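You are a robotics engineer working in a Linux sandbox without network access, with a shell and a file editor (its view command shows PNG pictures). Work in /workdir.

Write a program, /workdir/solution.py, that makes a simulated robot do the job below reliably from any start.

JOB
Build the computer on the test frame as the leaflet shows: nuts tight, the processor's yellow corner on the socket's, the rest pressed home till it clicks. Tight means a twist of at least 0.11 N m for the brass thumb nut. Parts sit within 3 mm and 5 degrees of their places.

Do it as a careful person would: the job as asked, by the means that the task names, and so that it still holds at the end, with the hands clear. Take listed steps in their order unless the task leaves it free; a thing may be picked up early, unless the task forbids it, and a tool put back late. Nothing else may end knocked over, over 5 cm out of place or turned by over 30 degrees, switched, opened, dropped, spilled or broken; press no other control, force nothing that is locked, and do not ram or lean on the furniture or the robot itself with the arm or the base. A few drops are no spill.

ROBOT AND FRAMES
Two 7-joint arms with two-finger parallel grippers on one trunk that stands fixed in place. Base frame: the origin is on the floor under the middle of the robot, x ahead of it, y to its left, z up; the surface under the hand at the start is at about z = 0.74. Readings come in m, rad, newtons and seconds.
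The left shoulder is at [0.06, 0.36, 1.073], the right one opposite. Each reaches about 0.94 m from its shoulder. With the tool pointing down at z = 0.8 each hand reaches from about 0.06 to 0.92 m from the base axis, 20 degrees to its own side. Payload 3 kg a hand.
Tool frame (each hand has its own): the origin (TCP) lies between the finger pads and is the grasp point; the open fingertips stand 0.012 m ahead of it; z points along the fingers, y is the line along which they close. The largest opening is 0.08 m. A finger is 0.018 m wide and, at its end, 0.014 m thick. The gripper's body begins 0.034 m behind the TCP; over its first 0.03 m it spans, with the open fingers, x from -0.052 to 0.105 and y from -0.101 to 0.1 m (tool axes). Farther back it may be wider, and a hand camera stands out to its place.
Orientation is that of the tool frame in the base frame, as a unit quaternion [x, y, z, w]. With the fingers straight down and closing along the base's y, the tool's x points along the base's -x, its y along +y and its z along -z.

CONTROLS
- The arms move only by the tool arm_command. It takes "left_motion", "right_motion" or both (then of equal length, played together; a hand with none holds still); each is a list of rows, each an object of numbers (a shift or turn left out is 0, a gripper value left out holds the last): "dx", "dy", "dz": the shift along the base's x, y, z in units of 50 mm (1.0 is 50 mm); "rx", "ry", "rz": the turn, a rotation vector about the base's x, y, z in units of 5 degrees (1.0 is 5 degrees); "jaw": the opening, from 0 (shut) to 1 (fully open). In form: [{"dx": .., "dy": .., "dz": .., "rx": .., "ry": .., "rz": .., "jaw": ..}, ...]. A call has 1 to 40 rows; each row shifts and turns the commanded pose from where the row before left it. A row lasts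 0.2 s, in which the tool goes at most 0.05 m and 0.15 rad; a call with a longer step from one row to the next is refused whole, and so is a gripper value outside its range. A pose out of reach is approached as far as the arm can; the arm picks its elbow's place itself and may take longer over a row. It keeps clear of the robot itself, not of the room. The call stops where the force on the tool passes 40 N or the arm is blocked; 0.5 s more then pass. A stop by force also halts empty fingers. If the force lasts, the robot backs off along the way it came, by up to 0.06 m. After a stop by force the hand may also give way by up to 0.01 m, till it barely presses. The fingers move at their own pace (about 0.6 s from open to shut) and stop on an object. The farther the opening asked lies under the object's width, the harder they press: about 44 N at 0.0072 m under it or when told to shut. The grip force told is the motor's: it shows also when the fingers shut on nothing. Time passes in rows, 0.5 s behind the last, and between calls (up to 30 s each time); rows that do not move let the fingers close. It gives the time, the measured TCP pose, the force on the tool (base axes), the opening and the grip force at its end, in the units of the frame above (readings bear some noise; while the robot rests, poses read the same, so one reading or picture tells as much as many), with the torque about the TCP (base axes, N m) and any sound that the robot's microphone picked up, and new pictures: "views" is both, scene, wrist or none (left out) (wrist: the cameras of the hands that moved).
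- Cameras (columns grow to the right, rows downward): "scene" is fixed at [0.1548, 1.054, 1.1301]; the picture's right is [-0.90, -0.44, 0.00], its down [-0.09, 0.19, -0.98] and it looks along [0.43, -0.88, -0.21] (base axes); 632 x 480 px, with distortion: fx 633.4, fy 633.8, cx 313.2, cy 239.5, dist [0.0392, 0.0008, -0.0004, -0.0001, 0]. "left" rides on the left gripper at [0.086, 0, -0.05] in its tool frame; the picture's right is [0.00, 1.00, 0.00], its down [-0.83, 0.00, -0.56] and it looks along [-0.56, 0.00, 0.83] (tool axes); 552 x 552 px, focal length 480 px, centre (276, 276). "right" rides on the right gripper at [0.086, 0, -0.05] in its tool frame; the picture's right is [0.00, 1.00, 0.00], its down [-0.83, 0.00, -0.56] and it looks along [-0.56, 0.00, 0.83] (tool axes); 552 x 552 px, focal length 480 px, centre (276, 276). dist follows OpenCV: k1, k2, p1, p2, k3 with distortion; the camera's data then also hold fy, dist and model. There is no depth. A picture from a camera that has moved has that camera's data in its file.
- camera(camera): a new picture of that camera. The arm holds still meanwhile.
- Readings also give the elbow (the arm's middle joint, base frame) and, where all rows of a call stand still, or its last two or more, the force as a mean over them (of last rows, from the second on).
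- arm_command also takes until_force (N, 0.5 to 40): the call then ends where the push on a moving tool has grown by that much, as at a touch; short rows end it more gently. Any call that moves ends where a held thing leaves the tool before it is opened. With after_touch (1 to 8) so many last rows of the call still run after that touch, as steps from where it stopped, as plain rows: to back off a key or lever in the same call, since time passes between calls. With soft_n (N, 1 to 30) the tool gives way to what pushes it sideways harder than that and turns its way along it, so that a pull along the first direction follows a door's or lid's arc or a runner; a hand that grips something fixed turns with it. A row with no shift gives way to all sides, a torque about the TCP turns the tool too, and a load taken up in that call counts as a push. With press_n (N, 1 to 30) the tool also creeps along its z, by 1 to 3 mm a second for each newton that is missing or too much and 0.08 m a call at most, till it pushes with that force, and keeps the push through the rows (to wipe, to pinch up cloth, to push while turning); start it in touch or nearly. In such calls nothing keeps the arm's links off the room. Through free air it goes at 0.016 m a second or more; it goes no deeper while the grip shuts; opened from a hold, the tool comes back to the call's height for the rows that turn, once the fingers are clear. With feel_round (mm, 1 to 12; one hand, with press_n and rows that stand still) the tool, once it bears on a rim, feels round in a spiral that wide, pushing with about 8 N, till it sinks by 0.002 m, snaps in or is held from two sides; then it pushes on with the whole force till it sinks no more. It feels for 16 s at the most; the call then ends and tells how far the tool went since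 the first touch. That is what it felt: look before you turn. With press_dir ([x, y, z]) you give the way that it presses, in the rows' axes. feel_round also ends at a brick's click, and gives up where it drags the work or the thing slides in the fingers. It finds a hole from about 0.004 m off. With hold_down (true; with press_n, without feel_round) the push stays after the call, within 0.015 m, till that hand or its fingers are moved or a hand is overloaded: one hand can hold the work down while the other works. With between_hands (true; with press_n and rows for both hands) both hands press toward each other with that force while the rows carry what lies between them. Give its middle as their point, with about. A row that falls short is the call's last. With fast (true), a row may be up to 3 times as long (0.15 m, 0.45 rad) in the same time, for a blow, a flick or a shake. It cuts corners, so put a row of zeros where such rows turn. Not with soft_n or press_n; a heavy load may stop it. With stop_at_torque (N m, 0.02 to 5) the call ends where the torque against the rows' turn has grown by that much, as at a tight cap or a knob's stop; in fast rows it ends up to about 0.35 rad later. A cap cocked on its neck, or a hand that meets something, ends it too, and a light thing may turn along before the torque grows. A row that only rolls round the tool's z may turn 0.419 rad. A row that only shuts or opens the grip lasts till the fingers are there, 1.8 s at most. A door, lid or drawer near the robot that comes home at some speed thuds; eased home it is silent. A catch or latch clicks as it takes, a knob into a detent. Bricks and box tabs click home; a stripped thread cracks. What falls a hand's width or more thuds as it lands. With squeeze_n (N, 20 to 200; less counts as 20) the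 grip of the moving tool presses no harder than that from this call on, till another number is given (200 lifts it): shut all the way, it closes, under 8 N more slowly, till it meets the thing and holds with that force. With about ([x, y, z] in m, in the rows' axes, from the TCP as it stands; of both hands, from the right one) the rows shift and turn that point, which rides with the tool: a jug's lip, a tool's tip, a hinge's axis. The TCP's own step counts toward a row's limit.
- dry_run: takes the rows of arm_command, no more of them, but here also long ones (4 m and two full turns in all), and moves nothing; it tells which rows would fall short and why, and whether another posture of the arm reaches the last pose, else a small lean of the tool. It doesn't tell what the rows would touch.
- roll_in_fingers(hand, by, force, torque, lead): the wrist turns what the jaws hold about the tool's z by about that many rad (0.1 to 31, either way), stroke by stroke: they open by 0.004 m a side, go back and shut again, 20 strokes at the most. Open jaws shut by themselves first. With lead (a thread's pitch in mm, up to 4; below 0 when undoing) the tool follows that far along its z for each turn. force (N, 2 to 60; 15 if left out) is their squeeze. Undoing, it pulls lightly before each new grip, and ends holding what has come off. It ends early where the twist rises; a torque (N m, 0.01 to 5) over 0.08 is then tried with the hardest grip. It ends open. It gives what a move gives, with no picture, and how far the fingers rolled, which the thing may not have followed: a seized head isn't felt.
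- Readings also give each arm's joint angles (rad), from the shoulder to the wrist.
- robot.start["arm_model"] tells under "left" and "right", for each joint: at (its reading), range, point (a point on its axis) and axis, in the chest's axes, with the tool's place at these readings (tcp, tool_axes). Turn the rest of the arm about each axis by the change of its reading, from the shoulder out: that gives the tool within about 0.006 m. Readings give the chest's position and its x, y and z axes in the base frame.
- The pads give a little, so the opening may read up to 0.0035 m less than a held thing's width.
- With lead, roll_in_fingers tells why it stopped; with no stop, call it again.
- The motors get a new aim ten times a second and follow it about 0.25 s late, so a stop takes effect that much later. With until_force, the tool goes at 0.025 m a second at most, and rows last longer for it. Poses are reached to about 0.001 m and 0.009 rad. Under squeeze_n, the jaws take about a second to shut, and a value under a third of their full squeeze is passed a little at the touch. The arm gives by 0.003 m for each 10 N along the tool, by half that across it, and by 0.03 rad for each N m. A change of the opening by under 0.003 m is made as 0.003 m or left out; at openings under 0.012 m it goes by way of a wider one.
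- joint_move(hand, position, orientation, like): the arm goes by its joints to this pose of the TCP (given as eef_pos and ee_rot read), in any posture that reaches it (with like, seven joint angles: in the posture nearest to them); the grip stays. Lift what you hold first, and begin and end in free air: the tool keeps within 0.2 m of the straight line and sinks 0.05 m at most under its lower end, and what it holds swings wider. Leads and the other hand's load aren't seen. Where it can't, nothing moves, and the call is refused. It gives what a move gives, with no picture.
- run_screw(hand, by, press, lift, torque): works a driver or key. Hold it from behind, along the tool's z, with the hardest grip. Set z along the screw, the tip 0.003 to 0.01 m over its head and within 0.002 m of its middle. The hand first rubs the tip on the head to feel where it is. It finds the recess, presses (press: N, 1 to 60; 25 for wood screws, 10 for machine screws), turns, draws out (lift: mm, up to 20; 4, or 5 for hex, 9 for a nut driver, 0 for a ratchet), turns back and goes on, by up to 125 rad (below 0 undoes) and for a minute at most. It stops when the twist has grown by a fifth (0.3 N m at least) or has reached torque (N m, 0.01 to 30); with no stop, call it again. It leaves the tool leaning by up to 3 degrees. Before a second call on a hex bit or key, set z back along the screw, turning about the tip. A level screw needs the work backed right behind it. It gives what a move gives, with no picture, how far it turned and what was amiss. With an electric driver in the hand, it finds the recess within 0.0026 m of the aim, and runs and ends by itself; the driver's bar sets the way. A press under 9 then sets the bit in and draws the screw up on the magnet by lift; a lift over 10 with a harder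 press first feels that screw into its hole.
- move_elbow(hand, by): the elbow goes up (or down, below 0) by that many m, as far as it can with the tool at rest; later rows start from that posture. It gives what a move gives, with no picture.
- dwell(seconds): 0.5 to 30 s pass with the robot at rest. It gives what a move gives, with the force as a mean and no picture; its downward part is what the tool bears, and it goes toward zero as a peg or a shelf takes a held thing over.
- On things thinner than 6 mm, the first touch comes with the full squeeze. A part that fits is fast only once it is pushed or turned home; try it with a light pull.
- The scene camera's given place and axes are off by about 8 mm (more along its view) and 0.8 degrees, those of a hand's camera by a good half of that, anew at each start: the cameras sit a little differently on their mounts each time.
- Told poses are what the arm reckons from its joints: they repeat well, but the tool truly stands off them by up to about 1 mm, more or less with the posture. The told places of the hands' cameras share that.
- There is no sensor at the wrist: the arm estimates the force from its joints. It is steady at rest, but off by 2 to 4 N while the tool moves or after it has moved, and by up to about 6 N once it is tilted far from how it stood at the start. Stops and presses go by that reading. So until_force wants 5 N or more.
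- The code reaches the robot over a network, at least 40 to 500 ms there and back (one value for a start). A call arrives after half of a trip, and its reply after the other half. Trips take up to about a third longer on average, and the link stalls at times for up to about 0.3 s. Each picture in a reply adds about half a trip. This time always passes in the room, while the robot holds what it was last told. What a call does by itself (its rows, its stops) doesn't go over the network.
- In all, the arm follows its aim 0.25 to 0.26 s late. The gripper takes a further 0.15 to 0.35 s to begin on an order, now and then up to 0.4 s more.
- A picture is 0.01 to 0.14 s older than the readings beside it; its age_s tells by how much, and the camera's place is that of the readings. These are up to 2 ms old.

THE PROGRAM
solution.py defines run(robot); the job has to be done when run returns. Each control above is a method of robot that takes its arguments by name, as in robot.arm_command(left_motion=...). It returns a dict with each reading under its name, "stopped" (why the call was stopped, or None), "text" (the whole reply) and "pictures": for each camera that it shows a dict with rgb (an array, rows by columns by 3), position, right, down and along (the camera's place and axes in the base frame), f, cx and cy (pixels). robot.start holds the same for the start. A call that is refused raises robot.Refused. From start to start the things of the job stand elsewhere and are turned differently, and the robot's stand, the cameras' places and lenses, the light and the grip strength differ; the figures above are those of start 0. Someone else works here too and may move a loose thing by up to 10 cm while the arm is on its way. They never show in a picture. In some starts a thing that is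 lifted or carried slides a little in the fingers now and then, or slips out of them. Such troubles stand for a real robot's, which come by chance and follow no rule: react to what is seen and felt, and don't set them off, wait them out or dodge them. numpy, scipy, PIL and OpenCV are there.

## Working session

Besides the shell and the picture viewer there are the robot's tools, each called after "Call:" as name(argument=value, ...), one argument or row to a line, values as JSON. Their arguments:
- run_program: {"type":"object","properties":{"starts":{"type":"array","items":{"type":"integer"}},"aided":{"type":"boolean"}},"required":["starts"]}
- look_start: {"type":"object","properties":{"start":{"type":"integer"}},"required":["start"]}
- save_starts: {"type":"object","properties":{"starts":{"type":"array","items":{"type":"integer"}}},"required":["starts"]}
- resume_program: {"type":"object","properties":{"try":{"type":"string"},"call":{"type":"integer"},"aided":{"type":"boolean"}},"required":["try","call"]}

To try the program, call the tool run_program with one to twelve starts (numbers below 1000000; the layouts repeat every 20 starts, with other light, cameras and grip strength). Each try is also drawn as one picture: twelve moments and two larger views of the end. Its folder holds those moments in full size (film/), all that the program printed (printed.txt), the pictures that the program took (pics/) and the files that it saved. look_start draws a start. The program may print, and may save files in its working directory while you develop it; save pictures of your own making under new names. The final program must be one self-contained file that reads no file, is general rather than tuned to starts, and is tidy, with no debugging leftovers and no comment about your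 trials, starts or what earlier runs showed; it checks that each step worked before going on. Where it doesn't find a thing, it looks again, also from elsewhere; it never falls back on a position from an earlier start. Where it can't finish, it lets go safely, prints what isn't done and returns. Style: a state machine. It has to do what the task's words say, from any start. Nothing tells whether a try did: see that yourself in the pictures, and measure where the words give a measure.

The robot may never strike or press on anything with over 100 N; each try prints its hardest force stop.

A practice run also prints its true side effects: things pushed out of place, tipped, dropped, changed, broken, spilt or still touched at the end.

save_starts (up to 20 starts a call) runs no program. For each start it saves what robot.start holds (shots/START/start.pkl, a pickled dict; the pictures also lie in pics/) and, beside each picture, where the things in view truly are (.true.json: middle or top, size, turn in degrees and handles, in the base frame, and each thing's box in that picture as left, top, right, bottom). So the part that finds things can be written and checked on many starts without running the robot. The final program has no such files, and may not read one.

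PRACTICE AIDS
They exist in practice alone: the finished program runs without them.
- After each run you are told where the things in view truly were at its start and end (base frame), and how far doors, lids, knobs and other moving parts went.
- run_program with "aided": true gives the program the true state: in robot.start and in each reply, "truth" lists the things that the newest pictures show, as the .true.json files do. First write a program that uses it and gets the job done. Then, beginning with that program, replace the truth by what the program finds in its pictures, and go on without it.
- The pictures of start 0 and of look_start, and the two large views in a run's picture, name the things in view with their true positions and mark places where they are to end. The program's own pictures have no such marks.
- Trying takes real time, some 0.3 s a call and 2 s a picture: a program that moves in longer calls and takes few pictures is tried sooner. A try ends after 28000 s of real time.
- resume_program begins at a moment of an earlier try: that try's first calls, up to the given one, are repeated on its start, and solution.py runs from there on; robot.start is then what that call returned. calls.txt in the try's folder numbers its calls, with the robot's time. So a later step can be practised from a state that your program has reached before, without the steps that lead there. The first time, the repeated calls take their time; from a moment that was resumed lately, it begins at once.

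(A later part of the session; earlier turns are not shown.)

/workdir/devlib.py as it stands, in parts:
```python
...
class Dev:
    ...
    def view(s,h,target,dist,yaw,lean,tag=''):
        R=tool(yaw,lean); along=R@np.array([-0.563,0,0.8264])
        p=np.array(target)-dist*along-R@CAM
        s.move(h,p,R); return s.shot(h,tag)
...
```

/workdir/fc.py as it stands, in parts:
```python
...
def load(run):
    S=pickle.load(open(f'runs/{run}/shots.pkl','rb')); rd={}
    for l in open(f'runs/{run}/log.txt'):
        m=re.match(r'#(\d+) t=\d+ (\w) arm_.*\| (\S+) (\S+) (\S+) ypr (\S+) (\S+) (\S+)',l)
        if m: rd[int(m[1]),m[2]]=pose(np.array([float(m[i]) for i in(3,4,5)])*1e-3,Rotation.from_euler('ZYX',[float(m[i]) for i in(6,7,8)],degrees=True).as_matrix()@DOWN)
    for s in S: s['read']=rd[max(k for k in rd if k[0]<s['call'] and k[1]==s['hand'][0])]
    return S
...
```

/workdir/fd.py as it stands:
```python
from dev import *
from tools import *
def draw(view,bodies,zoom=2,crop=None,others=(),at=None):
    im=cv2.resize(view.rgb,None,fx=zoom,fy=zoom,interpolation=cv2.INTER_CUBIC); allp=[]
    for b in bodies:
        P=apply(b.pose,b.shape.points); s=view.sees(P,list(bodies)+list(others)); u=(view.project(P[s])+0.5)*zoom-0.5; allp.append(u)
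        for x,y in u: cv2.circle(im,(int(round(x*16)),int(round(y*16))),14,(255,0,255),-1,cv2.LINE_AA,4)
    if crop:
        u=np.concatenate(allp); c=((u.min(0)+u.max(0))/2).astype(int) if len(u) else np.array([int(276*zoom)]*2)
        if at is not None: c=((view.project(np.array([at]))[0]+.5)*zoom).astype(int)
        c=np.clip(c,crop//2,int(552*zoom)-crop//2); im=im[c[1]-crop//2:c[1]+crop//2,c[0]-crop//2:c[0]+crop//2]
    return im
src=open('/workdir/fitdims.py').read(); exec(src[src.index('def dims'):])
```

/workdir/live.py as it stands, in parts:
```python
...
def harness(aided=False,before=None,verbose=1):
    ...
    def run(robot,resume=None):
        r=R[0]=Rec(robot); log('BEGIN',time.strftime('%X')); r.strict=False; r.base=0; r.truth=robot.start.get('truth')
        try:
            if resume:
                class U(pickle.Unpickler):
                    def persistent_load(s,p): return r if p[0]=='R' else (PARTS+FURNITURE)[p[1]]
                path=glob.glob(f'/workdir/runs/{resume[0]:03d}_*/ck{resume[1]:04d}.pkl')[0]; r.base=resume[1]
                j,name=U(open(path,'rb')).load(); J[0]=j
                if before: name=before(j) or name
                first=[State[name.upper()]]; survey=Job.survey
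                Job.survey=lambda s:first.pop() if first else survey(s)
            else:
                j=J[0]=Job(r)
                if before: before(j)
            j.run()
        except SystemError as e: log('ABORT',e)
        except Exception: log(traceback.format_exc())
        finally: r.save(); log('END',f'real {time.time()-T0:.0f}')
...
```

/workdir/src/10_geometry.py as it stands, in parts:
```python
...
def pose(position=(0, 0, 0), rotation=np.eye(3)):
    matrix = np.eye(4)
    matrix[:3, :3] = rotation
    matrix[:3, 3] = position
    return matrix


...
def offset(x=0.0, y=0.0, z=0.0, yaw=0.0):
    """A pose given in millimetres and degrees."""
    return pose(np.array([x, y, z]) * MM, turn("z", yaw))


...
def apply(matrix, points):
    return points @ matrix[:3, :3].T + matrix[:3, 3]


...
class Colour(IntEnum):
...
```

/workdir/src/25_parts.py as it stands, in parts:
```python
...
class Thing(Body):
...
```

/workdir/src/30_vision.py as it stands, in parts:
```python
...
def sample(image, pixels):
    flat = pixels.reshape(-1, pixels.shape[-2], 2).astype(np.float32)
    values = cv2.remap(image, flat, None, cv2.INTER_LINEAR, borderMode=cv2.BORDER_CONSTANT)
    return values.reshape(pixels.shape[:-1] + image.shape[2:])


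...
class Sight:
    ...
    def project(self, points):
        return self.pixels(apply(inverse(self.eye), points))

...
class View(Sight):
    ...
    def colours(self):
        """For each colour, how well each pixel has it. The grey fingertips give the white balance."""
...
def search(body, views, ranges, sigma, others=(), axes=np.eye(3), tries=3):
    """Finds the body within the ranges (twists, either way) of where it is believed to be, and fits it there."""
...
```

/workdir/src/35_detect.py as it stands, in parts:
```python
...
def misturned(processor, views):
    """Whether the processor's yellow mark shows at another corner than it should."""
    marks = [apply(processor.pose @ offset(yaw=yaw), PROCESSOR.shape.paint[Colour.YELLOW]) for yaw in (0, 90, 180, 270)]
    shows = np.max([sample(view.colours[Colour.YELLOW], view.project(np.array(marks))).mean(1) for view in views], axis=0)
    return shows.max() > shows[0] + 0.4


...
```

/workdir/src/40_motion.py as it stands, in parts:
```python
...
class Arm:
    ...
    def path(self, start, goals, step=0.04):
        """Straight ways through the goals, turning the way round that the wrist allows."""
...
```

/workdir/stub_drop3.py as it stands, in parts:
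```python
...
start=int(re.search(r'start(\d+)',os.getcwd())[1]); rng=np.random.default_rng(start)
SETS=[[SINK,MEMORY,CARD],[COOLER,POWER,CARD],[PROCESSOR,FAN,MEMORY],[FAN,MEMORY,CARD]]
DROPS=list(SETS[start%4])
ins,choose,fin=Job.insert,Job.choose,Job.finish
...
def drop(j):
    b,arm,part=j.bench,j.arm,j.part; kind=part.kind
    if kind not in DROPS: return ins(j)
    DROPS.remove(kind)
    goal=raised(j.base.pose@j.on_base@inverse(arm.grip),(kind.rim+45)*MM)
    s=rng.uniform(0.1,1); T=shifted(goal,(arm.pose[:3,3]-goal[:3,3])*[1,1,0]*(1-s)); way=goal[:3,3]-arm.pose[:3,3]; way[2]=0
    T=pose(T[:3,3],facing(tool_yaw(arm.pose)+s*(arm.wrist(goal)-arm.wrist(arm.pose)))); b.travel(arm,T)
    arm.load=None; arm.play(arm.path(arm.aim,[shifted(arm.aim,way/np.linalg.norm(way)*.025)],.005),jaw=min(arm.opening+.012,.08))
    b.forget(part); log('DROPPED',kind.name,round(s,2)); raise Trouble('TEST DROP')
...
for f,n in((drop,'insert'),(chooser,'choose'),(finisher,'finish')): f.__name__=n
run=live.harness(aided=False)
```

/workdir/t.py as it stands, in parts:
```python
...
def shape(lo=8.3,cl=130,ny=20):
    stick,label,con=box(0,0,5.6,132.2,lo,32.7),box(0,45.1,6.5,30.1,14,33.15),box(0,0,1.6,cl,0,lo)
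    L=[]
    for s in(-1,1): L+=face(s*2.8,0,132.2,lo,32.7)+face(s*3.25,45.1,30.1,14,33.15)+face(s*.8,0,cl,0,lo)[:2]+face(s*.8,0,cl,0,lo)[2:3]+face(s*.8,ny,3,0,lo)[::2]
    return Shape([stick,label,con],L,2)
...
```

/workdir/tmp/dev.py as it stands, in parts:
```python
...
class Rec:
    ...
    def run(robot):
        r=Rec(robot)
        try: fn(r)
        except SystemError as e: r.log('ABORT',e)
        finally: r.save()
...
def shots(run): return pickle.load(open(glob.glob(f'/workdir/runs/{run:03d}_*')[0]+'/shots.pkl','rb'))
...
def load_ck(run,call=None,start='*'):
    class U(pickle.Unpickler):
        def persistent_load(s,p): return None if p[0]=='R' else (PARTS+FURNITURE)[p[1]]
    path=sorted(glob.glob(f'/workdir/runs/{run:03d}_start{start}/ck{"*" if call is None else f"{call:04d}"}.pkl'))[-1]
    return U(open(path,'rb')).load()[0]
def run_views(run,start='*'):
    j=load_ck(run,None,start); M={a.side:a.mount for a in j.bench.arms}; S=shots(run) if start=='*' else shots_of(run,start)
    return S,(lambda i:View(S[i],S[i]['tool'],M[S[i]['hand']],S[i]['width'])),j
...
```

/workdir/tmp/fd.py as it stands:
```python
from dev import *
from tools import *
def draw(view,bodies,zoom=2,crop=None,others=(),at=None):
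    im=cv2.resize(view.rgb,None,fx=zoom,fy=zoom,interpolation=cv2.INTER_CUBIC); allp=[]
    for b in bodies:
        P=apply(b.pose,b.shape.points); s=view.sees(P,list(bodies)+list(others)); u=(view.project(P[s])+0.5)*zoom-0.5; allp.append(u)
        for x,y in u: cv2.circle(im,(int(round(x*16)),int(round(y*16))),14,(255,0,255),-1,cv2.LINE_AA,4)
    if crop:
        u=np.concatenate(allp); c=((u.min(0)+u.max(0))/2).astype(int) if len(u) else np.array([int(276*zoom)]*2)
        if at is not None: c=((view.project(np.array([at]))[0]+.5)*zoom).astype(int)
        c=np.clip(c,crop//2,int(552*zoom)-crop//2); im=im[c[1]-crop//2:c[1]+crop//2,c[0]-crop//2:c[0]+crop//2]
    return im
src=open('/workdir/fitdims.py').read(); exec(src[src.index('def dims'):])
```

```bash
cd /workdir; cat src/35_detect.py; sed -n 1,316p src/30_vision.py
```

```text
def follow(thing, view, others):
    """Fits a thing near where it is believed to be, keeping its height and tilt, and scores how well it shows there."""
    fit, ray = Body(thing.shape, thing.pose), thing.middle - view.eye[:3, 3]
    search(fit, [view], level(9, 3) + sliding(ray, 7), spread(30, 30, 10, 0.4, 0.4, 30), others)
    score = fit.support * paintwork(fit, view, others)
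    if fit.support < RECOGNISED or score < LIKELY:
        thing.score = 0.0
    else:
        thing.score, ray = max(thing.score, score * view.frames(fit.points).mean()), fit.middle - view.eye[:3, 3]
        shift = fit.middle - thing.middle + ray * (thing.middle[2] - fit.middle[2]) / ray[2]
        thing.pose = nudged(thing.pose, np.r_[shift, 0, 0, difference(fit.pose, thing.pose)[5]])
    return thing.score


def paintwork(body, view, others):
    """How well the worst of the body's colours shows where it should."""
    shares = []
    for colour, points in body.shape.paint.items():
        points = apply(body.pose, points)
        points = points[view.sees(points, [body, *others])]
        if len(points) > 2:
            shares.append(sample(view.colours[colour], view.project(points)).mean())
    return min(1.0, 1.25 * min(shares, default=0.0))


def misturned(processor, views):
    """Whether the processor's yellow mark shows at another corner than it should."""
    marks = [apply(processor.pose @ offset(yaw=yaw), PROCESSOR.shape.paint[Colour.YELLOW]) for yaw in (0, 90, 180, 270)]
    shows = np.max([sample(view.colours[Colour.YELLOW], view.project(np.array(marks))).mean(1) for view in views], axis=0)
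    return shows.max() > shows[0] + 0.4


def scan(shape, rest, span, view, reach=1.0):
    """Scores each level place and yaw of a resting shape on a grid under the camera, and yields scores and poses, best first."""
    eye, size = view.eye[:3, 3], Body(shape, rest).radius
    rays = np.c_[(np.array(CORNERS + [(0, 0)]) * view.mount.size / 2) / view.mount.focal, np.ones(5)] @ view.eye[:3, :3].T
    ground = eye + rays * np.clip((rest[2, 3] - eye[2]) / np.minimum(rays[:, 2:], -0.1), 0, 0.9)
    ground = np.clip(ground, ground[-1] - reach, ground[-1] + reach)
    pixel = np.linalg.norm(ground[-1] - eye) / view.mount.focal
    cell = max(1.5 * pixel, size / 28)
    margin = int(np.linalg.norm(shape.points, axis=1).max() / cell) + 2
    corner = ground[:, :2].min(0) - margin * cell
    columns, rows = (np.ptp(ground[:, :2], axis=0) / cell).astype(int)

    @lru_cache(None)
    def spread_out(channel):
        image = view.colours[channel - SLANTS] if channel >= SLANTS else view.slants[channel]
        width = int(cell / pixel / 2 + 0.7) * 2 + 1
        return cv2.dilate((image * 255).astype(np.uint8), np.ones((width, width), np.uint8))

    @lru_cache(None)
    def layer(channel, level):
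        lens = np.array([[view.mount.focal, 0, view.mount.centre[0]], [0, view.mount.focal, view.mount.centre[1]], [0, 0, 1]])
        plane = np.c_[np.eye(3)[:, :2] * cell, np.r_[corner, level * cell] - eye]
        return cv2.warpPerspective(spread_out(channel), lens @ view.eye[:3, :3].T @ plane, (columns + 2 * margin, rows + 2 * margin),
                                   flags=cv2.INTER_NEAREST | cv2.WARP_INVERSE_MAP, borderValue=70).astype(np.uint16)

    def average(channels, points):
        total = np.zeros((rows, columns), np.uint16)
        for channel, (x, y, z) in zip(channels, np.rint(points / cell).astype(int) + [margin, margin, 0]):
            total += layer(channel, z)[y:y + rows, x:x + columns]
        return total.astype(np.float32) / (255 * max(len(points), 1))

    few = np.random.default_rng(0).permutation(len(shape.points))[:120]
    painted = np.concatenate(list(shape.paint.values()))
    paints = np.concatenate([[SLANTS + colour] * len(points) for colour, points in shape.paint.items()])
    yaws = FACING_ROBOT + span * np.linspace(-0.5, 0.5, int(np.radians(span) * size / cell) + 1, endpoint=False)
    places = [pose(rotation=turn("z", yaw)) @ rest for yaw in yaws]
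    scores = np.zeros((len(places), rows, columns), np.float32)
    for k, place in enumerate(places):
        lookout = apply(inverse(place), eye - ground[-1] * [1, 1, 0])
        edges = few[~hidden(shape.points[few], lookout, shape.solids)][:60]
        normals = np.cross(shape.points[edges] - lookout, shape.tangents[edges]) @ place[:3, :3].T
        slants = np.rint(heading(normals.T) / 180 * SLANTS).astype(int) % SLANTS
        shown = ~hidden(painted, lookout, shape.solids)
        scores[k] = 0.7 * average(slants, apply(place, shape.points[edges])) + 0.3 * average(paints[shown], apply(place, painted[shown]))
    while scores.max() > 0.5:
        k, row, column = np.unravel_index(scores.argmax(), scores.shape)
        yield scores[k, row, column], shifted(places[k], [*corner + (margin + np.array([column, row])) * cell, 0])
        scores[np.arange(k - 4, k + 5) % len(places), max(row - 5, 0):row + 6, max(column - 5, 0):column + 6] = 0


def clash(thing, other):
    """Whether two things cannot both be where they seem to be."""
    if (thing.kind in TRAYS) != (other.kind in TRAYS) and (thing.kind in PARTS or other.kind in PARTS):
        return False
    return gaps(thing.shape.solids, thing.pose, other).min() < -2.5 * MM


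def detect(kind, view, table, others):
    """All that looks like a thing of that kind in the picture."""
    found = []
    for rest in kind.rests:
        span = 60 if kind is LEAFLET else 360 / kind.turns if rest[2, 2] > 0.9 else 360
        for promise, place in islice(scan(kind.shape_at(rest), raised(rest, table), span, view), 4 + 2 * len(kind.seats)):
            thing = Thing(kind, place)
            if follow(thing, view, others) and view.sees(thing.points).mean() > 0.7:
                thing.score *= min(promise / 0.8, 1) if kind in TRAYS else 1
                found.append(thing)
    return found


def steady(thing, bodies):
    """Whether a thing could stay as it is: flat on something, or leaning on two things."""
    touches = sum((gaps(thing.shape.solids, thing.pose, body) < 3 * MM).sum() for body in bodies)
    return touches >= 2 - (np.abs(thing.pose[2, :3]).max() > 0.98)


def track_down(kind, views, table, heights, reach, others, hunches, places=1, step=30):
    """The best fits, in any pose and at so many places, of a part whose foot is at one of these heights, in pictures from several sides."""
    def rate(thing):
        painted = np.median([paintwork(thing, view, others) for view in views])
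        shown = np.mean([view.sees(thing.points, others).mean() for view in views])
        clear = thing.foot > table - 3 * MM and all(gaps(thing.shape.solids, thing.pose, other).min() > -min(0.6 * thing.radius, OVERLAP) for other in others)
        new = all(gaps(np.zeros((1, 2, 3)), pose(thing.middle), other).min() > 2 * MM for other in others if other.shape is kind.shape)
        thing.score = thing.support * painted * min(shown / 0.7, 1) * clear * new

    def merit(thing):
        """Of two fits that are better than chance, the one that explains more edges."""
        return thing.score + max(thing.score - 0.25, 0) * thing.evidence / max(thing.support, 0.25)

    def same(thing, other):
        x, _, z = np.diag(thing.pose[:3, :3].T @ other.pose[:3, :3])
        return np.linalg.norm(thing.middle - other.middle) < 3 * MM and z > 0.99 and (kind.turns > 1 or x > 0.9)

    def best(things, count):
        kept = []
        for thing in sorted(things, key=merit, reverse=True):
            rivals = [other for other in kept if np.linalg.norm(thing.middle - other.middle) < 0.03]
            if len(kept) < count and len(rivals) < count / places and not any(same(thing, other) for other in rivals):
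                kept.append(thing)
        return kept

    things = []
    for rotation, height in product(kind.tumbles(step), heights):
        shape = kind.shape_at(pose(rotation=rotation))
        span = 360 / kind.turns if abs(rotation[2, 2]) > 0.99 else 360
        for _, place in islice(scan(shape, raised(resting(shape, rotation, 0), height), span, views[0], reach), 4 + 2 * len(kind.seats)):
            thing = Thing(kind, place)
            twists = np.linspace(-1, 1, 41)[:, None] * sliding(thing.middle - views[0].eye[:3, 3], 30)
            scores = sum(edge_scores(thing, view, twists, limit=100) for view in views) / len(views)
            thing.pose, thing.support = nudged(place, twists[scores.argmax()]), scores.max()
            rate(thing)
            things.append(thing)
    for count, degrees in ((36, 0), (12, 15), (6, 8)):
        things = [Thing(kind, thing.pose) for thing in best(things, count) + list(hunches) * (not degrees)]
        for thing in things:
            if kind is NUT and 10 < tilt(thing.pose) < 170:
                thing.pose = unrolled(thing.pose)
            swings = [twist for axis in np.eye(3)[:2] for twist in turning(axis, degrees, thing.pose[:3, 3] - thing.middle)]
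            search(thing, views, swings + sliding(thing.middle - views[0].eye[:3, 3], 6), kind.freedom, others, thing.pose[:3, :3], tries=1)
            adjust([thing], views, [kind.freedom], others, thing.pose[:3, :3], reaches=(5, 4, 3, 2, 1.5, 1.5))
            rate(thing)
            if degrees and not steady(thing, [Body(TABLE, pose(UP * table)), *others]):
                thing.score *= 0.75
    return best(things, 6)


def likeliest(things, wanted, certain=()):
    """The certain things, and the best-scored others that can be there with them, no more of each kind than wanted."""
    kept = list(certain)
    for thing in sorted(things, key=lambda thing: -thing.score):
        if thing not in kept and sum(other.kind is thing.kind for other in kept) < wanted(thing.kind) and not any(clash(thing, other) for other in kept):
            kept.append(thing)
    return kept


# ---------------------------------------------------------------- vision

MOUNT_SPREAD = spread(3, 3, 3, 0.4, 0.4, 0.4)
POSTURE_SPREAD = spread(0.3, 0.3, 0.3, 0.04, 0.04, 0.04)
RESTING = spread(30, 30, 0.5, 0.3, 0.3, 30)
STANDING = spread(30, 30, 1, 0.1, 0.1, 30)
UNTILTED = spread(30, 30, 30, 0.2, 0.2, 30)
FREE = spread(30, 30, 30, 30, 30, 30)
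ROUND = spread(30, 30, 30, 30, 30, 0.1)
CLAMPED = spread(0.4, 0.3, 3, 0.3, 3, 0.5)
SLIDING = spread(0.1, 0.1, 3, 0.1, 0.1, 0.1)
RECOGNISED = 0.3
LIKELY, FOUND, SURE, PLAIN_TO_SEE = 0.2, 0.29, 0.36, 0.52
OVERLAP = 12 * MM
FACING_ROBOT = -90.0
SLANTS = 8
# For each colour: its lowest hue, its highest, its highest in a glare, and its least tint.
HUES = {Colour.RED: (-17, 17, 24, 0.3), Colour.ORANGE: (9, 37, 64, 0.36), Colour.YELLOW: (38, 67, 74, 0.22), Colour.METAL: (18, 66, 66, 0.16),
        Colour.BEIGE: (24, 52, 66, 0.2), Colour.GREEN: (78, 176, 176, 0.04), Colour.PURPLE: (240, 325, 340, 0.15)}


def finger_boxes(opening):
    half = opening / 2 / MM
    boxes = []
    for side in (-1, 1):
        boxes += [box(0, side * (half + 7), 19, 15, -10, 13), box(0, side * (half + 14), 23, 27, -40, -6)]
    return np.array(boxes) * MM


def sample(image, pixels):
    flat = pixels.reshape(-1, pixels.shape[-2], 2).astype(np.float32)
    values = cv2.remap(image, flat, None, cv2.INTER_LINEAR, borderMode=cv2.BORDER_CONSTANT)
    return values.reshape(pixels.shape[:-1] + image.shape[2:])


class Mount:
    """A hand's camera: its lens, how it is told to sit on the tool, and how far that is off."""

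    def __init__(self, picture, tool):
        axes = np.array([picture["right"], picture["down"], picture["along"]]).T
        self.told = inverse(tool) @ pose(picture["position"], Rotation.from_matrix(axes).as_matrix())
        self.error = np.eye(4)
        self.focal, self.centre = picture["f"], np.array([picture["cx"], picture["cy"]]) - 0.5
        self.size = np.array(np.shape(picture["rgb"])[1::-1])


class Sight:
    """What a hand's camera can see from a tool pose."""

    def __init__(self, tool, mount, opening, load=None):
        self.tool, self.told = tool, tool @ mount.told
        self.mount, self.fingers, self.load = mount, finger_boxes(opening), load

    @property
    def eye(self):
        return self.told @ self.mount.error

    def pixels(self, local):
        return local[..., :2] / np.maximum(local[..., 2:], 0.01) * self.mount.focal + self.mount.centre

    def project(self, points):
        return self.pixels(apply(inverse(self.eye), points))

    def frames(self, points):
        pixels = self.project(points)
        return ((pixels > 4) & (pixels < self.mount.size - 5)).all(-1)

    def sees(self, points, bodies=()):
        """Which of these points are in the picture, and not behind the fingers, their load or the bodies."""
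        seen, eye = self.frames(points), self.eye[:3, 3]
        for solids, place in [(self.fingers, self.tool)] + [(b.shape.solids, b.pose) for b in (self.load, *bodies) if b]:
            back = inverse(place)
            seen[seen] = ~hidden(apply(back, points[seen]), apply(back, eye), solids)
        return seen


class View(Sight):
    """One picture of a hand's camera, with its gradients."""

    def __init__(self, picture, tool, mount, opening):
        super().__init__(tool, mount, opening)
        self.rgb = np.asarray(picture["rgb"])
        self.smooth = smooth = cv2.GaussianBlur(self.rgb.astype(np.float32), (0, 0), 0.8)
        light = cv2.GaussianBlur(smooth.mean(2), (0, 0), 4)[..., None] + 40
        self.gx = cv2.Sobel(smooth, -1, 1, 0, scale=1 / 8) / light
        self.gy = cv2.Sobel(smooth, -1, 0, 1, scale=1 / 8) / light
        self.tensor = np.dstack([(a * b).sum(2) for a, b in ((self.gx, self.gx), (self.gx, self.gy), (self.gy, self.gy))])

    @cached_property
    def colours(self):
        """For each colour, how well each pixel has it. The grey fingertips give the white balance."""
        tips = (self.fingers[::2] + self.fingers[::2].mean(1, keepdims=True)) / 2
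        grey = sample(self.smooth, self.project(apply(self.tool, dots(*tips)))).sum(0) + 300
        hue, saturation, value = cv2.split(cv2.cvtColor(np.minimum(self.smooth / 255 * grey.max() / grey, 1), cv2.COLOR_RGB2HSV))
        tint, glare, maps = saturation - 0.03 / (value + 0.01), np.clip((value - 0.94) / 0.04, 0, 1), {}
        for colour, (low, high, highest, least) in HUES.items():
            half = (high - low + glare * (highest - high)) / 2
            vivid = np.clip((tint - least * (1 - 0.55 * glare)) / 0.1 + 0.5, 0, 1)
            maps[colour] = vivid * np.clip((half - np.abs(wrap(hue - low - half))) / 6 + 0.5, 0, 1)
        maps[Colour.METAL] = np.maximum(maps[Colour.METAL], value > 0.9)
        maps[Colour.GREY] = np.clip(3 - tint / 0.08 - 1.4 * maps[Colour.GREEN], 0, 1)
        maps[Colour.BLACK] = maps[Colour.GREY] * np.clip((0.55 - value) / 0.15, 0, 1)
        texture = cv2.dilate(np.sqrt(self.tensor[..., 0] + self.tensor[..., 2]), np.ones((15, 15), np.uint8))
        maps[Colour.PLAIN_GREEN] = maps[Colour.GREEN] * np.clip(2.75 - texture / 0.04, 0, 1)
        return maps

    def edges(self):
        """For each pixel: its ray, the direction across its edge, and that edge's strength."""
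        xx, xy, yy = cv2.split(self.tensor)
        angle = np.arctan2(2 * xy, xx - yy) / 2
        rays = (np.dstack(np.meshgrid(*map(np.arange, self.mount.size))) - self.mount.centre) / self.mount.focal
        return rays, np.dstack([np.cos(angle), np.sin(angle)]), np.sqrt(np.hypot(2 * xy, xx - yy))

    @cached_property
    def slants(self):
        """For each compass direction, how well each pixel shows an edge that runs so on a level surface."""
        rays, across, strength = self.edges()
        normals = np.dstack([across, -(across * rays).sum(2)]) @ self.eye[:2, :3].T
        compass = np.arctan2(normals[..., 1], normals[..., 0]).astype(np.float32)
        strength = strength ** 2 / (self.tensor[..., 0] + self.tensor[..., 2] + 0.04 ** 2)
        return [strength * np.maximum(np.cos(2 * (compass - np.pi * k / SLANTS)), 0) ** 2 for k in range(SLANTS)]

    def likeness(self, body):
        """The body's shape, with the edges that this picture shows on it in place of its own."""
        rays, across, strength = self.edges()
        ridges = cv2.Canny(*cv2.split((across * strength[..., None] * 10000).astype(np.int16)), 400, 700, L2gradient=True) > 0
        eye = inverse(body.pose) @ self.eye
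        rays = np.c_[rays[ridges], np.ones(ridges.sum())] @ eye[:3, :3].T
        depths = distances(eye[:3, 3], rays, body.shape.solids, 0.7 * MM)
        points = eye[:3, 3] + rays * np.minimum(depths, 1)[:, None]
        kept = np.flatnonzero((depths < 1) & self.sees(apply(body.pose, points)))
        kept = kept[::len(kept) // 400 + 1]
        shape = copy(body.shape)
        shape.points, shape.tangents = points[kept], across[ridges][kept] @ [-eye[:3, 1], eye[:3, 0]]
        return shape


def find_edges(view, eye, body, seen, reach):
    """For the body's seen edge points: how far off the picture's nearest strong edge lies."""
    world = apply(body.pose, body.shape.points[seen])
    local = apply(inverse(eye), world)
    at = view.pixels(local)
    along = view.pixels(local + body.shape.tangents[seen] @ body.pose[:3, :3].T @ eye[:3, :3] * 1e-4) - at
    along /= np.linalg.norm(along, axis=1, keepdims=True) + 1e-12
    normal = np.c_[-along[:, 1], along[:, 0]]
    steps = np.arange(-reach - 0.5, reach + 0.6, 0.5)
    across = 0
    for slide in (-1.5, 0, 1.5):
        spots = (at + slide * along)[:, None] + steps[:, None] * normal[:, None]
        across = across + sample(view.gx, spots) * normal[:, None, :1] + sample(view.gy, spots) * normal[:, None, 1:]
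    strength = np.linalg.norm(across, axis=2) / 3
    middle, before, after = strength[:, 1:-1], strength[:, :-2], strength[:, 2:]
    peaks = middle * (middle >= before) * (middle > after) * np.exp(-0.5 * (steps[1:-1] / reach) ** 2)
    best, rows = peaks.argmax(1), np.arange(len(at))
    m, b, a = middle[rows, best], before[rows, best], after[rows, best]
    shift = steps[1:-1][best] + 0.25 * np.clip((a - b) / np.maximum(2 * m - a - b, 1e-9), -1, 1)
    weight = (peaks[rows, best] > 0) * m ** 2 / (m ** 2 + 0.04 ** 2)
    pull = np.c_[normal, -(normal * local[:, :2]).sum(1) / local[:, 2]] * view.mount.focal / local[:, 2:]
    return world, local, pull, shift, weight


def adjust(bodies, views, spreads, others=(), axes=np.eye(3), reaches=(4, 3, 2, 1.5, 1.5), calibrate=False):
    """Moves the bodies, and with calibrate the camera's mount, till the edges lie on the pictures'.

    The last view's told pose counts as true; the farther another is from it, the more it may be off.
    """
    mount, starts = views[0].mount, [body.pose for body in bodies]
    slack = np.zeros((len(views), 6))
    first_view = 6 + 6 * len(bodies)
    size = first_view + 6 * len(views)
    both = np.kron(np.eye(2), axes)
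    prior = np.zeros((size, size))
    prior[:6, :6] = np.diag((MOUNT_SPREAD * (1 if calibrate else 1e-4)) ** -2)
    for i, sigma in enumerate(spreads):
        prior[6 + 6 * i:12 + 6 * i, 6 + 6 * i:12 + 6 * i] = both @ np.diag(sigma ** -2) @ both.T
    ways = [np.linalg.norm(difference(view.tool, views[-1].tool) * [1, 1, 1, 0.1, 0.1, 0.1]) for view in views]
    prior[first_view:, first_view:] = np.diag(np.outer(np.clip(np.array(ways) / 0.1, 1e-3, 1.3), POSTURE_SPREAD).ravel() ** -2)
    everything = list(bodies) + list(others)
    seen = [[view.sees(b.points, everything) for b in bodies] for view in views]
    for reach in reaches:
        state = np.r_[difference(mount.error, np.eye(4)) * calibrate,
                      np.ravel([difference(b.pose, s) for b, s in zip(bodies, starts)]), slack.ravel()]
        matrix, vector = prior.copy(), -prior @ state
        agreed, counted = np.zeros((2, len(bodies), len(views)))
        for v, view in enumerate(views):
            eye = view.eye @ nudged(np.eye(4), slack[v])
            for i, body in enumerate(bodies):
                if seen[v][i].sum() < 4:
                    continue
                world, local, pull, shift, weight = find_edges(view, eye, body, seen[v][i], reach)
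                weight = weight / (1 + (shift / (0.45 * reach)) ** 2) ** 2
                outer = pull @ eye[:3, :3].T
                by_eye = -np.c_[pull, np.cross(local, pull)]
                jacobian = np.c_[by_eye, outer, np.cross(world - body.pose[:3, 3], outer), by_eye]
                columns = np.r_[0:6, 6 + 6 * i:12 + 6 * i, first_view + 6 * v:first_view + 6 * v + 6]
                matrix[np.ix_(columns, columns)] += jacobian.T @ (jacobian * weight[:, None])
                vector[columns] += jacobian.T @ (weight * shift)
                agreed[i, v], counted[i, v] = weight.sum(), len(weight)
        step = np.linalg.solve(matrix, vector)
        if calibrate:
            mount.error = nudged(mount.error, step[:6])
        for i, body in enumerate(bodies):
            body.pose = nudged(body.pose, step[6 + 6 * i:12 + 6 * i])
            body.support = agreed[i].sum() / max(counted[i].sum(), 10)
            body.evidence = agreed[i].sum()
            body.weakest = (agreed[i] / np.maximum(counted[i], 10)).min()
        slack += step[first_view:].reshape(-1, 6)
    return slack


def sliding(direction, millimetres):
    return [np.r_[direction / np.linalg.norm(direction) * millimetres * MM, 0, 0, 0]]


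def turning(axis, degrees, lever=np.zeros(3)):
    return [np.r_[np.cross(axis, lever), axis] * np.radians(degrees)]


def level(millimetres, degrees):
    """The ways in which a thing can move on a level surface."""
    return sliding(np.eye(3)[0], millimetres) + sliding(np.eye(3)[1], millimetres) + turning(UP, degrees)


def edge_scores(body, view, twists, others=(), limit=260):
    """How well the body's edges meet the picture's after each of the twists."""
    seen = np.flatnonzero(view.sees(body.points, [body, *others]))
    if len(seen) < 8:
        return np.zeros(len(twists))
    seen = seen[np.linspace(0, len(seen) - 1, min(limit, len(seen))).astype(int)]
    back = inverse(view.eye)
    arms = body.shape.points[seen] @ body.pose[:3, :3].T
    local = apply(back, arms + body.pose[:3, 3])
    along = view.pixels(local + body.shape.tangents[seen] @ (back @ body.pose)[:3, :3].T * 1e-4) - view.pixels(local)
    along = (along / (np.linalg.norm(along, axis=1, keepdims=True) + 1e-12)).astype(np.float32)
    scores = []
    for part in np.array_split(twists, len(twists) // 2000 + 1):
        moved = arms @ (back[:3, :3] @ spin(part[:, 3:])).transpose(0, 2, 1)
        spots = view.pixels(moved + apply(back, part[:, :3] + body.pose[:3, 3])[:, None])
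        xx, xy, yy = np.moveaxis(sample(view.tensor, spots), -1, 0)
        across = xx * along[:, 1] ** 2 - 2 * xy * along[:, 0] * along[:, 1] + yy * along[:, 0] ** 2
        scores.append((across ** 2 / ((xx + yy + 0.04 ** 2) * (xx + yy) + 1e-12)).mean(1))
    return np.concatenate(scores)


def search(body, views, ranges, sigma, others=(), axes=np.eye(3), tries=3):
    """Finds the body within the ranges (twists, either way) of where it is believed to be, and fits it there."""
    counts = []
    for twist in ranges:
        moved = apply(nudged(body.pose, twist), body.shape.points)
        shifts = [np.linalg.norm(view.project(moved) - view.project(body.points), axis=1) for view in views]
        counts.append(int(np.clip(np.median(shifts, axis=1).max() / 1.7 + 0.7, 0, 60)))
    ticks = np.stack(np.meshgrid(*[np.arange(-n, n + 1) for n in counts]), -1).reshape(-1, len(ranges))
    twists = ticks / np.maximum(counts, 1) @ np.array(ranges)
    scores = sum(edge_scores(body, view, twists, others) for view in views)
    picks = []
    for _ in range(tries):
        picks.append(scores.argmax())
        scores[np.linalg.norm(ticks - ticks[picks[-1]], axis=1) < 2.5] = 0
    fits = [Body(body.shape, nudged(body.pose, twist)) for twist in [np.zeros(6), *twists[picks]]]
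    for fit in fits:
        adjust([fit], views, [sigma], others, axes, reaches=(3, 2, 1.5, 1.5))
    best = max(fits, key=lambda fit: fit.evidence)
    body.pose, body.support, body.weakest, body.evidence = best.pose, best.support, best.weakest, best.evidence
    return body.support


def outshines(body, rival, view):
    """Whether a body meets the picture clearly better than its rival, on the edges where the two differ."""
    seen = view.sees(body.points, [body]) & view.sees(rival.points, [rival])
    if seen.sum() < 4:
        return False
    (there, _, pull, *ours), (here, _, _, *theirs) = (find_edges(view, view.eye, b, seen, 1.5) for b in (body, rival))
    differ = np.abs(((there - here) @ view.eye[:3, :3] * pull).sum(1)) > 1.5
    gain, loss = (weight / (1 + (shift / 0.7) ** 2) ** 2 for shift, weight in (ours, theirs))
    return (gain - loss)[differ].sum() > 0.2 * differ.sum() + 2


def slid(body, view, degrees):
    """The held body where it is now, if it has clearly slid or swung in the fingers; else where it was."""
    axes, best = view.tool[:3, :3], Body(body.shape, body.pose)
    drop, drift = sliding(axes[:, 2], 12), sliding(axes[:, 0], 8)
    swing = turning(axes[:, 1], degrees, body.pose[:3, 3] - view.tool[:3, 3])
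    for ranges, sigma in ((drop, SLIDING), (drop + swing, CLAMPED), (drop + drift, CLAMPED)):
        fit = Body(body.shape, body.pose)
        best.support = max(best.support, search(fit, [view], ranges, sigma, axes=axes))
        if outshines(fit, best, view):
            best = fit
    return best


def calibrate(body, views):
    """Works out how the camera sits on the hand from several pictures of a resting body."""
    mount, marks, seen = views[0].mount, body.shape.points[::7], []
    for view in views:
        fit, ray = Body(body.shape, body.pose), body.middle - view.eye[:3, 3]
        if np.linalg.norm(ray) > 0.19:
            search(fit, [view], level(14, 1.5) + sliding(ray, 14), FREE)
            adjust([fit], [view], [FREE])
        if fit.support > 0.42:
            visible = marks[view.sees(apply(fit.pose, marks))]
            seen.append((view, visible, view.project(apply(fit.pose, visible))))

    def misfit(values):
        error, place = nudged(np.eye(4), values[:6]), nudged(body.pose, values[6:])
        return np.concatenate([values[:6] / MOUNT_SPREAD] + [
            (view.pixels(apply(inverse(view.told @ error) @ place, points)) - pixels).ravel() / 3
            for view, points, pixels in seen])

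    if len(seen) < 4:
        return False
    values = least_squares(misfit, np.zeros(12), x_scale=0.001, loss="soft_l1").x
    mount.error, body.pose = nudged(np.eye(4), values[:6]), nudged(body.pose, values[6:])
    adjust([body], views, [FREE], calibrate=True)
    return body.support > 0.45
```

```bash
cd /workdir; export OMP_NUM_THREADS=1; cat > t7.py <<'E'
from fd import *
import os
for run,st in[(40,201),(40,213),(40,215),(40,218),(41,202),(41,203),(41,205),(41,206),(41,208),(41,209),(41,211),(36,60),(36,61),(36,62),(36,73)]:
    if not os.path.exists(f'runs/{run:03d}_start{st}/shots.pkl'): continue
    try: S,V,j=run_views(run,st)
    except Exception as e: print(run,st,e); continue
    idx=[i for i,s in enumerate(S) if s['tag']=='inspect:processor'][-2:]
    if not idx: continue
    cks=sorted(int(f[-8:-4]) for f in glob.glob(f'runs/{run:03d}_start{st}/ck*.pkl')); c=min(c for c in cks if c>=S[idx[-1]]['call'])
    j=load_ck(run,c,st); p=Thing(PROCESSOR,j.base.pose@PROCESSOR.seats[0]); views=[V(i) for i in idx]
    marks = [apply(p.pose @ offset(yaw=yaw), PROCESSOR.shape.paint[Colour.YELLOW]) for yaw in (0, 90, 180, 270)]
    shows = np.max([sample(view.colours[Colour.YELLOW], view.project(np.array(marks))).mean(1) for view in views], axis=0)
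    print(run,st,np.round(shows,2),misturned(p,views),[misturned(Thing(PROCESSOR,p.pose@offset(yaw=y)),views) for y in(90,180,270)],flush=True)
    del S,V
E
python3 t7.py; cat ttd.py
```

```text
40 201 [1. 0. 0. 0.] False [np.True_, np.True_, np.True_]
40 213 [1. 0. 0. 0.] False [np.True_, np.True_, np.True_]
40 215 [1. 0. 0. 0.] False [np.True_, np.True_, np.True_]
40 218 [1. 0. 0. 0.] False [np.True_, np.True_, np.True_]
41 203 [1. 0. 0. 0.] False [np.True_, np.True_, np.True_]
41 205 [1. 0. 0. 0.] False [np.True_, np.True_, np.True_]
41 209 [1. 0. 0. 0.] False [np.True_, np.True_, np.True_]
41 211 [1. 0. 0. 0.] False [np.True_, np.True_, np.True_]
36 62 [1. 0. 0. 0.] False [np.True_, np.True_, np.True_]
from fd import *
D=pickle.load(open('drops.pkl','rb')); K={k.name:k for k in PARTS+FURNITURE}
sel=eval(sys.argv[1]); ims=[]
def say(ts,c): return ' '.join(f'[{tilt(x.pose):.0f} {np.linalg.norm(apply(x.pose,(x.shape.solids[:,0].min(0)+x.shape.solids[:,1].max(0))/2)-c)*1e3:.0f}mm {x.score:.2f} {x.support:.2f} {x.evidence:.0f}]' for x in ts)
for i in sel:
    d=D[i]; kind=K[d['name']]; c=np.array(d['truth']['centre']); others=[]
    for n,p,s in d['things']:
        t=Thing(K.get(n,BOARD),p); t.shape=copy(t.shape); t.shape.solids=s; others+=[t]*(n!='junk' or d['name']=='thumb nut')
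    far,near=([View(s,s['tool'],d['mount'],s['width']) for s in d[w]] for w in('far','near'))
    t0=time.time(); h=track_down(kind,far,.74,[.743,.767,.8],.15,others,[],3,90); t1=time.time()
    hh=[x for x in h if np.linalg.norm(x.middle-c)<.03]
    ts=track_down(kind,near+far,.74,[d['truth']['foot_top_z'][0]+.003],.03+Body(kind.shape,np.eye(4)).radius*1.5,others,hh); t=ts[0]
    mid=apply(t.pose,(t.shape.solids[:,0].min(0)+t.shape.solids[:,1].max(0))/2); e=np.linalg.norm(mid-c)*1e3; dt=tilt(t.pose)-d['truth']['tilt']
    print(i,d['name'][-6:],d['truth']['tilt'],'ok ' if e<4 and abs(dt)<7 else 'BAD','far',say(h[:1],c),'near',say(ts[:3],c),f'{t1-t0:.0f}+{time.time()-t1:.0f}s',flush=True)
import resource; print('RSS MB',resource.getrusage(resource.RUSAGE_SELF).ru_maxrss/1024)
```

```bash
cd /workdir; sed -i "s#runs/{resume\[0\]:03d}_\*/ck#runs/{resume[0]:03d}_start{resume[2]}/ck#" live.py; grep -n "resume\[" live.py; sed -n '570,582p' runs/041_start211/calls.txt | cut -c1-160; grep -n -E "^#57[4-9] |^== " runs/041_start211/log.txt | grep -B3 -A8 "#574" | cut -c1-200; grep -E "^(==|!!|DROPPED)" runs/041_start211/log.txt | tail -42 | cut -c1-150
```

```text
99:                path=glob.glob(f'/workdir/runs/{resume[0]:03d}_start{resume[2]}/ck{resume[1]:04d}.pkl')[0]; r.base=resume[1]
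570 1272.5 s arm_command
571 1305.5 s arm_command
572 1306.4 s arm_command
573 1307.5 s arm_command
574 1310.1 s arm_command
575 1310.9 s arm_command
576 1313.6 s arm_command
577 1314.4 s arm_command
578 1346.1 s arm_command
579 1348.9 s arm_command
580 1349.7 s arm_command
581 1352.0 s arm_command
582 1352.8 s arm_command
853:== inspect:memory module try 1 real 3297 call 555
864:== choose:memory module try 1 real 3306 call 560
865:== find:memory module try 0 real 3306 call 560
881:#574 t=1310 r arm_ motion=10 | 459.3 -110.0 852.0 ypr 19.9 8.2 0.2 F [1.9, 0.5, -1.5] T [0.21, 0.31, -0.04] w 79.5/0
882:#575 shot 154 right find:memory module
883:#576 t=1314 r arm_ motion=10 | 458.6 -107.2 851.8 ypr -19.9 8.1 -0.0 F [0.5, 0.1, -1.4] T [0.13, 0.23, -0.13] w 79.5/0
884:#577 shot 155 right find:memory module
886:== pick:memory module try 0 real 3874 call 577
888:== recover:memory module try 1 real 3909 call 577
889:== find:memory module try 1 real 3909 call 577
890:#578 t=1346 r arm_ motion=5 | 458.3 -107.9 980.4 ypr -19.9 8.1 -0.0 F [0.8, 0.2, -1.3] T [0.21, 0.25, -0.15] w 79.5/0
891:#579 t=1349 r arm_ motion=11 | 505.4 -108.6 979.6 ypr -0.1 34.0 0.3 F [0.0, 1.6, -3.2] T [-0.02, 0.45, -0.03] w 79.5/0
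== find:graphics card try 0 real 8321 call 746
== pick:graphics card try 0 real 8341 call 749
== insert:graphics card try 0 real 8369 call 763
DROPPED graphics card 0.29
!! TROUBLE insert TEST DROP
== recover:graphics card try 1 real 8374 call 765
== find:graphics card try 1 real 8374 call 765
== pick:graphics card try 1 real 8568 call 781
== hand_over:graphics card try 1 real 8605 call 797
!! TROUBLE hand_over the graphics card is not where it was
== recover:graphics card try 2 real 8628 call 805
== hand_over:graphics card try 2 real 8628 call 805
!! TROUBLE hand_over the graphics card is not where it was
== recover:graphics card try 3 real 8649 call 812
== set_aside:graphics card try 3 real 8649 call 812
!! TROUBLE set_aside there is no place to lay the graphics card down
== recover:graphics card try 4 real 8651 call 812
== hand_over:graphics card try 4 real 8651 call 812
!! TROUBLE hand_over the graphics card is not where it was
== recover:graphics card try 5 real 8675 call 821
== hand_over:graphics card try 5 real 8675 call 821
!! TROUBLE hand_over the graphics card is not where it was
== recover:graphics card try 6 real 8695 call 828
== set_aside:graphics card try 6 real 8695 call 828
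!! TROUBLE set_aside there is no place to lay the graphics card down
== recover:graphics card try 7 real 8696 call 828
== hand_over:graphics card try 7 real 8696 call 828
!! TROUBLE hand_over the graphics card is not where it was
== recover:graphics card try 8 real 8717 call 835
== hand_over:graphics card try 8 real 8717 call 835
!! TROUBLE hand_over the graphics card is not where it was
== recover:graphics card try 9 real 8739 call 842
== set_aside:graphics card try 9 real 8739 call 842
!! TROUBLE set_aside there is no place to lay the graphics card down
== recover:graphics card try 10 real 8740 call 842
== hand_over:graphics card try 10 real 8740 call 842
!! TROUBLE hand_over the graphics card is not where it was
== recover:graphics card try 11 real 8768 call 851
== set_aside:graphics card try 11 real 8768 call 851
!! TROUBLE set_aside there is no place to lay the graphics card down
== recover:graphics card try 12 real 8768 call 851
== finish:graphics card try 12 real 8768 call 851
```

```bash
cd /workdir; python3 - <<'E'
s=open('stub_drop3.py').read()
s=s.replace("DROPS=list(SETS[start%4])","DROPS=[CARD]").replace("s=rng.uniform(0.1,1)","s=0.29").replace("start=int(re.search(r'start(\\d+)',os.getcwd())[1]); rng=np.random.default_rng(start)\n","")
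s=s.replace("run=live.harness(aided=False)","go=live.harness(aided=False)\ndef run(robot): go(robot,resume=(41,577,211))")
open('solution.py','w').write(s); print(s[:300])
E
export OMP_NUM_THREADS=1; python3 -c "
import pickle,dev
from dev import *
class U(pickle.Unpickler):
    def persistent_load(s,p): return None if p[0]=='R' else (PARTS+FURNITURE)[p[1]]
j,n=U(open('runs/041_start211/ck0577.pkl','rb')).load(); print(n,j.attempts,j.part,vars(j).keys(),vars(j.bench).keys(),vars(j.bench.arms[0]).keys())"; grep -n "^== " runs/041_start211/log.txt | grep "call 577"
```

```text
import sys,os,re; sys.path.insert(0,'/workdir')
import live
from live import *
SETS=[[SINK,MEMORY,CARD],[COOLER,POWER,CARD],[PROCESSOR,FAN,MEMORY],[FAN,MEMORY,CARD]]
DROPS=[CARD]
ins,choose,fin=Job.insert,Job.choose,Job.finish
def chooser(j):
    st=choose(j)
    j.todo=[t for t in j.todo if t[0] is
find 1 <dev.Thing object at 0x7fc2a12686e0> dict_keys(['robot', 'bench', 'todo', 'base', 'part', 'arm', 'plan', 'on_base', 'origin', 'last_seen', 'attempts', 'fast', 'base_views', 'failed', 'upset']) dict_keys(['arms', 'table', 'ground', 'things', 'chance', 'whim']) dict_keys(['robot', 'side', 'sign', 'shoulder', 'clicked', 'calibrated', 'jammed', 'load', 'hold', 'grip', 'likeness', 'pose', 'force', 'opening', 'joints', 'elbow', 'text', 'stopped', 'picture', 'aim', 'mount'])
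886:== pick:memory module try 0 real 3874 call 577
888:== recover:memory module try 1 real 3909 call 577
889:== find:memory module try 1 real 3909 call 577
```

```bash
cd /workdir; sed -i "s/go=live.harness(aided=False)/go=live.harness(aided=False,before=lambda j:'pick')/" solution.py; tail -3 solution.py
```

```text
for f,n in((drop,'insert'),(chooser,'choose'),(finisher,'finish')): f.__name__=n
go=live.harness(aided=False,before=lambda j:'pick')
def run(robot): go(robot,resume=(41,577,211))
```

Call:
resume_program(
  try="041_start211",
  call=577,
)

```text
start 211: the program ran to its end; ended at 1856 s after 150 calls; force stops 1, the hardest at 40 N; side effects: tc memory1 is still touched; picture: runs/042_start211/film.png
truly, at the start (base frame, m): test frame middle [0.505, 0.023, 0.758], turned -91.0 degrees; mainboard middle [0.463, 0.283, 0.77], turned -95.0 degrees; processor middle [0.388, -0.33, 0.755], turned -85.0 degrees; brass thumb nut middle [0.6, 0.361, 0.752], turned -95.0 degrees; brass thumb nut middle [0.596, 0.307, 0.752], turned -95.0 degrees; brass thumb nut middle [0.591, 0.252, 0.752], turned -95.0 degrees; brass thumb nut middle [0.586, 0.197, 0.752], turned -95.0 degrees; processor heat sink middle [0.396, -0.405, 0.762], turned -85.0 degrees; processor fan middle [0.486, -0.396, 0.751], turned -85.0 degrees; copper chipset cooler middle [0.545, -0.22, 0.752], turned -85.0 degrees; yellow power module middle [0.474, -0.322, 0.761], turned -85.0 degrees; red memory module middle [0.414, -0.222, 0.761], turned -85.0 degrees; red memory module middle [0.418, -0.262, 0.761], turned -85.0 degrees; purple graphics card middle [0.585, -0.347, 0.78], turned -85.0 degrees; black mainboard tray middle [0.495, 0.3, 0.746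], turned -95.0 degrees; beige component tray middle [0.478, -0.312, 0.749], turned -85.0 degrees
truly, at the end (base frame, m): test frame middle [0.505, 0.023, 0.758], turned -91.0 degrees; mainboard middle [0.505, 0.024, 0.781], turned -91.0 degrees; brass thumb nut middle [0.6, 0.361, 0.752], turned -95.0 degrees; brass thumb nut middle [0.596, 0.307, 0.752], turned -95.0 degrees; brass thumb nut middle [0.591, 0.252, 0.752], turned -95.0 degrees; brass thumb nut middle [0.586, 0.197, 0.752], turned -95.0 degrees; processor heat sink middle [0.528, 0.043, 0.792], turned -91.0 degrees; processor fan middle [0.528, 0.043, 0.812], turned -91.0 degrees; copper chipset cooler middle [0.47, 0.044, 0.775], turned 89.0 degrees; yellow power module middle [0.504, -0.051, 0.783], turned -90.0 degrees; red memory module middle [0.478, -0.028, 0.956], turned -90.0 degrees; red memory module middle [0.517, -0.007, 0.783], turned -91.0 degrees; purple graphics card middle [0.585, -0.347, 0.78], turned -85.0 degrees; computer leaflet middle [0.781, 0.032, 0.873], turned -95.0 degrees; beige component tray middle [0.478, -0.312, 0.749], turned -85.0 degrees; black mainboard tray middle [0.495, 0.3, 0.746], turned -95.0 degrees
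Trouble in hand_over: the right hand was stopped on its way.
Trouble in hand_over: the left hand was stopped on its way.
```

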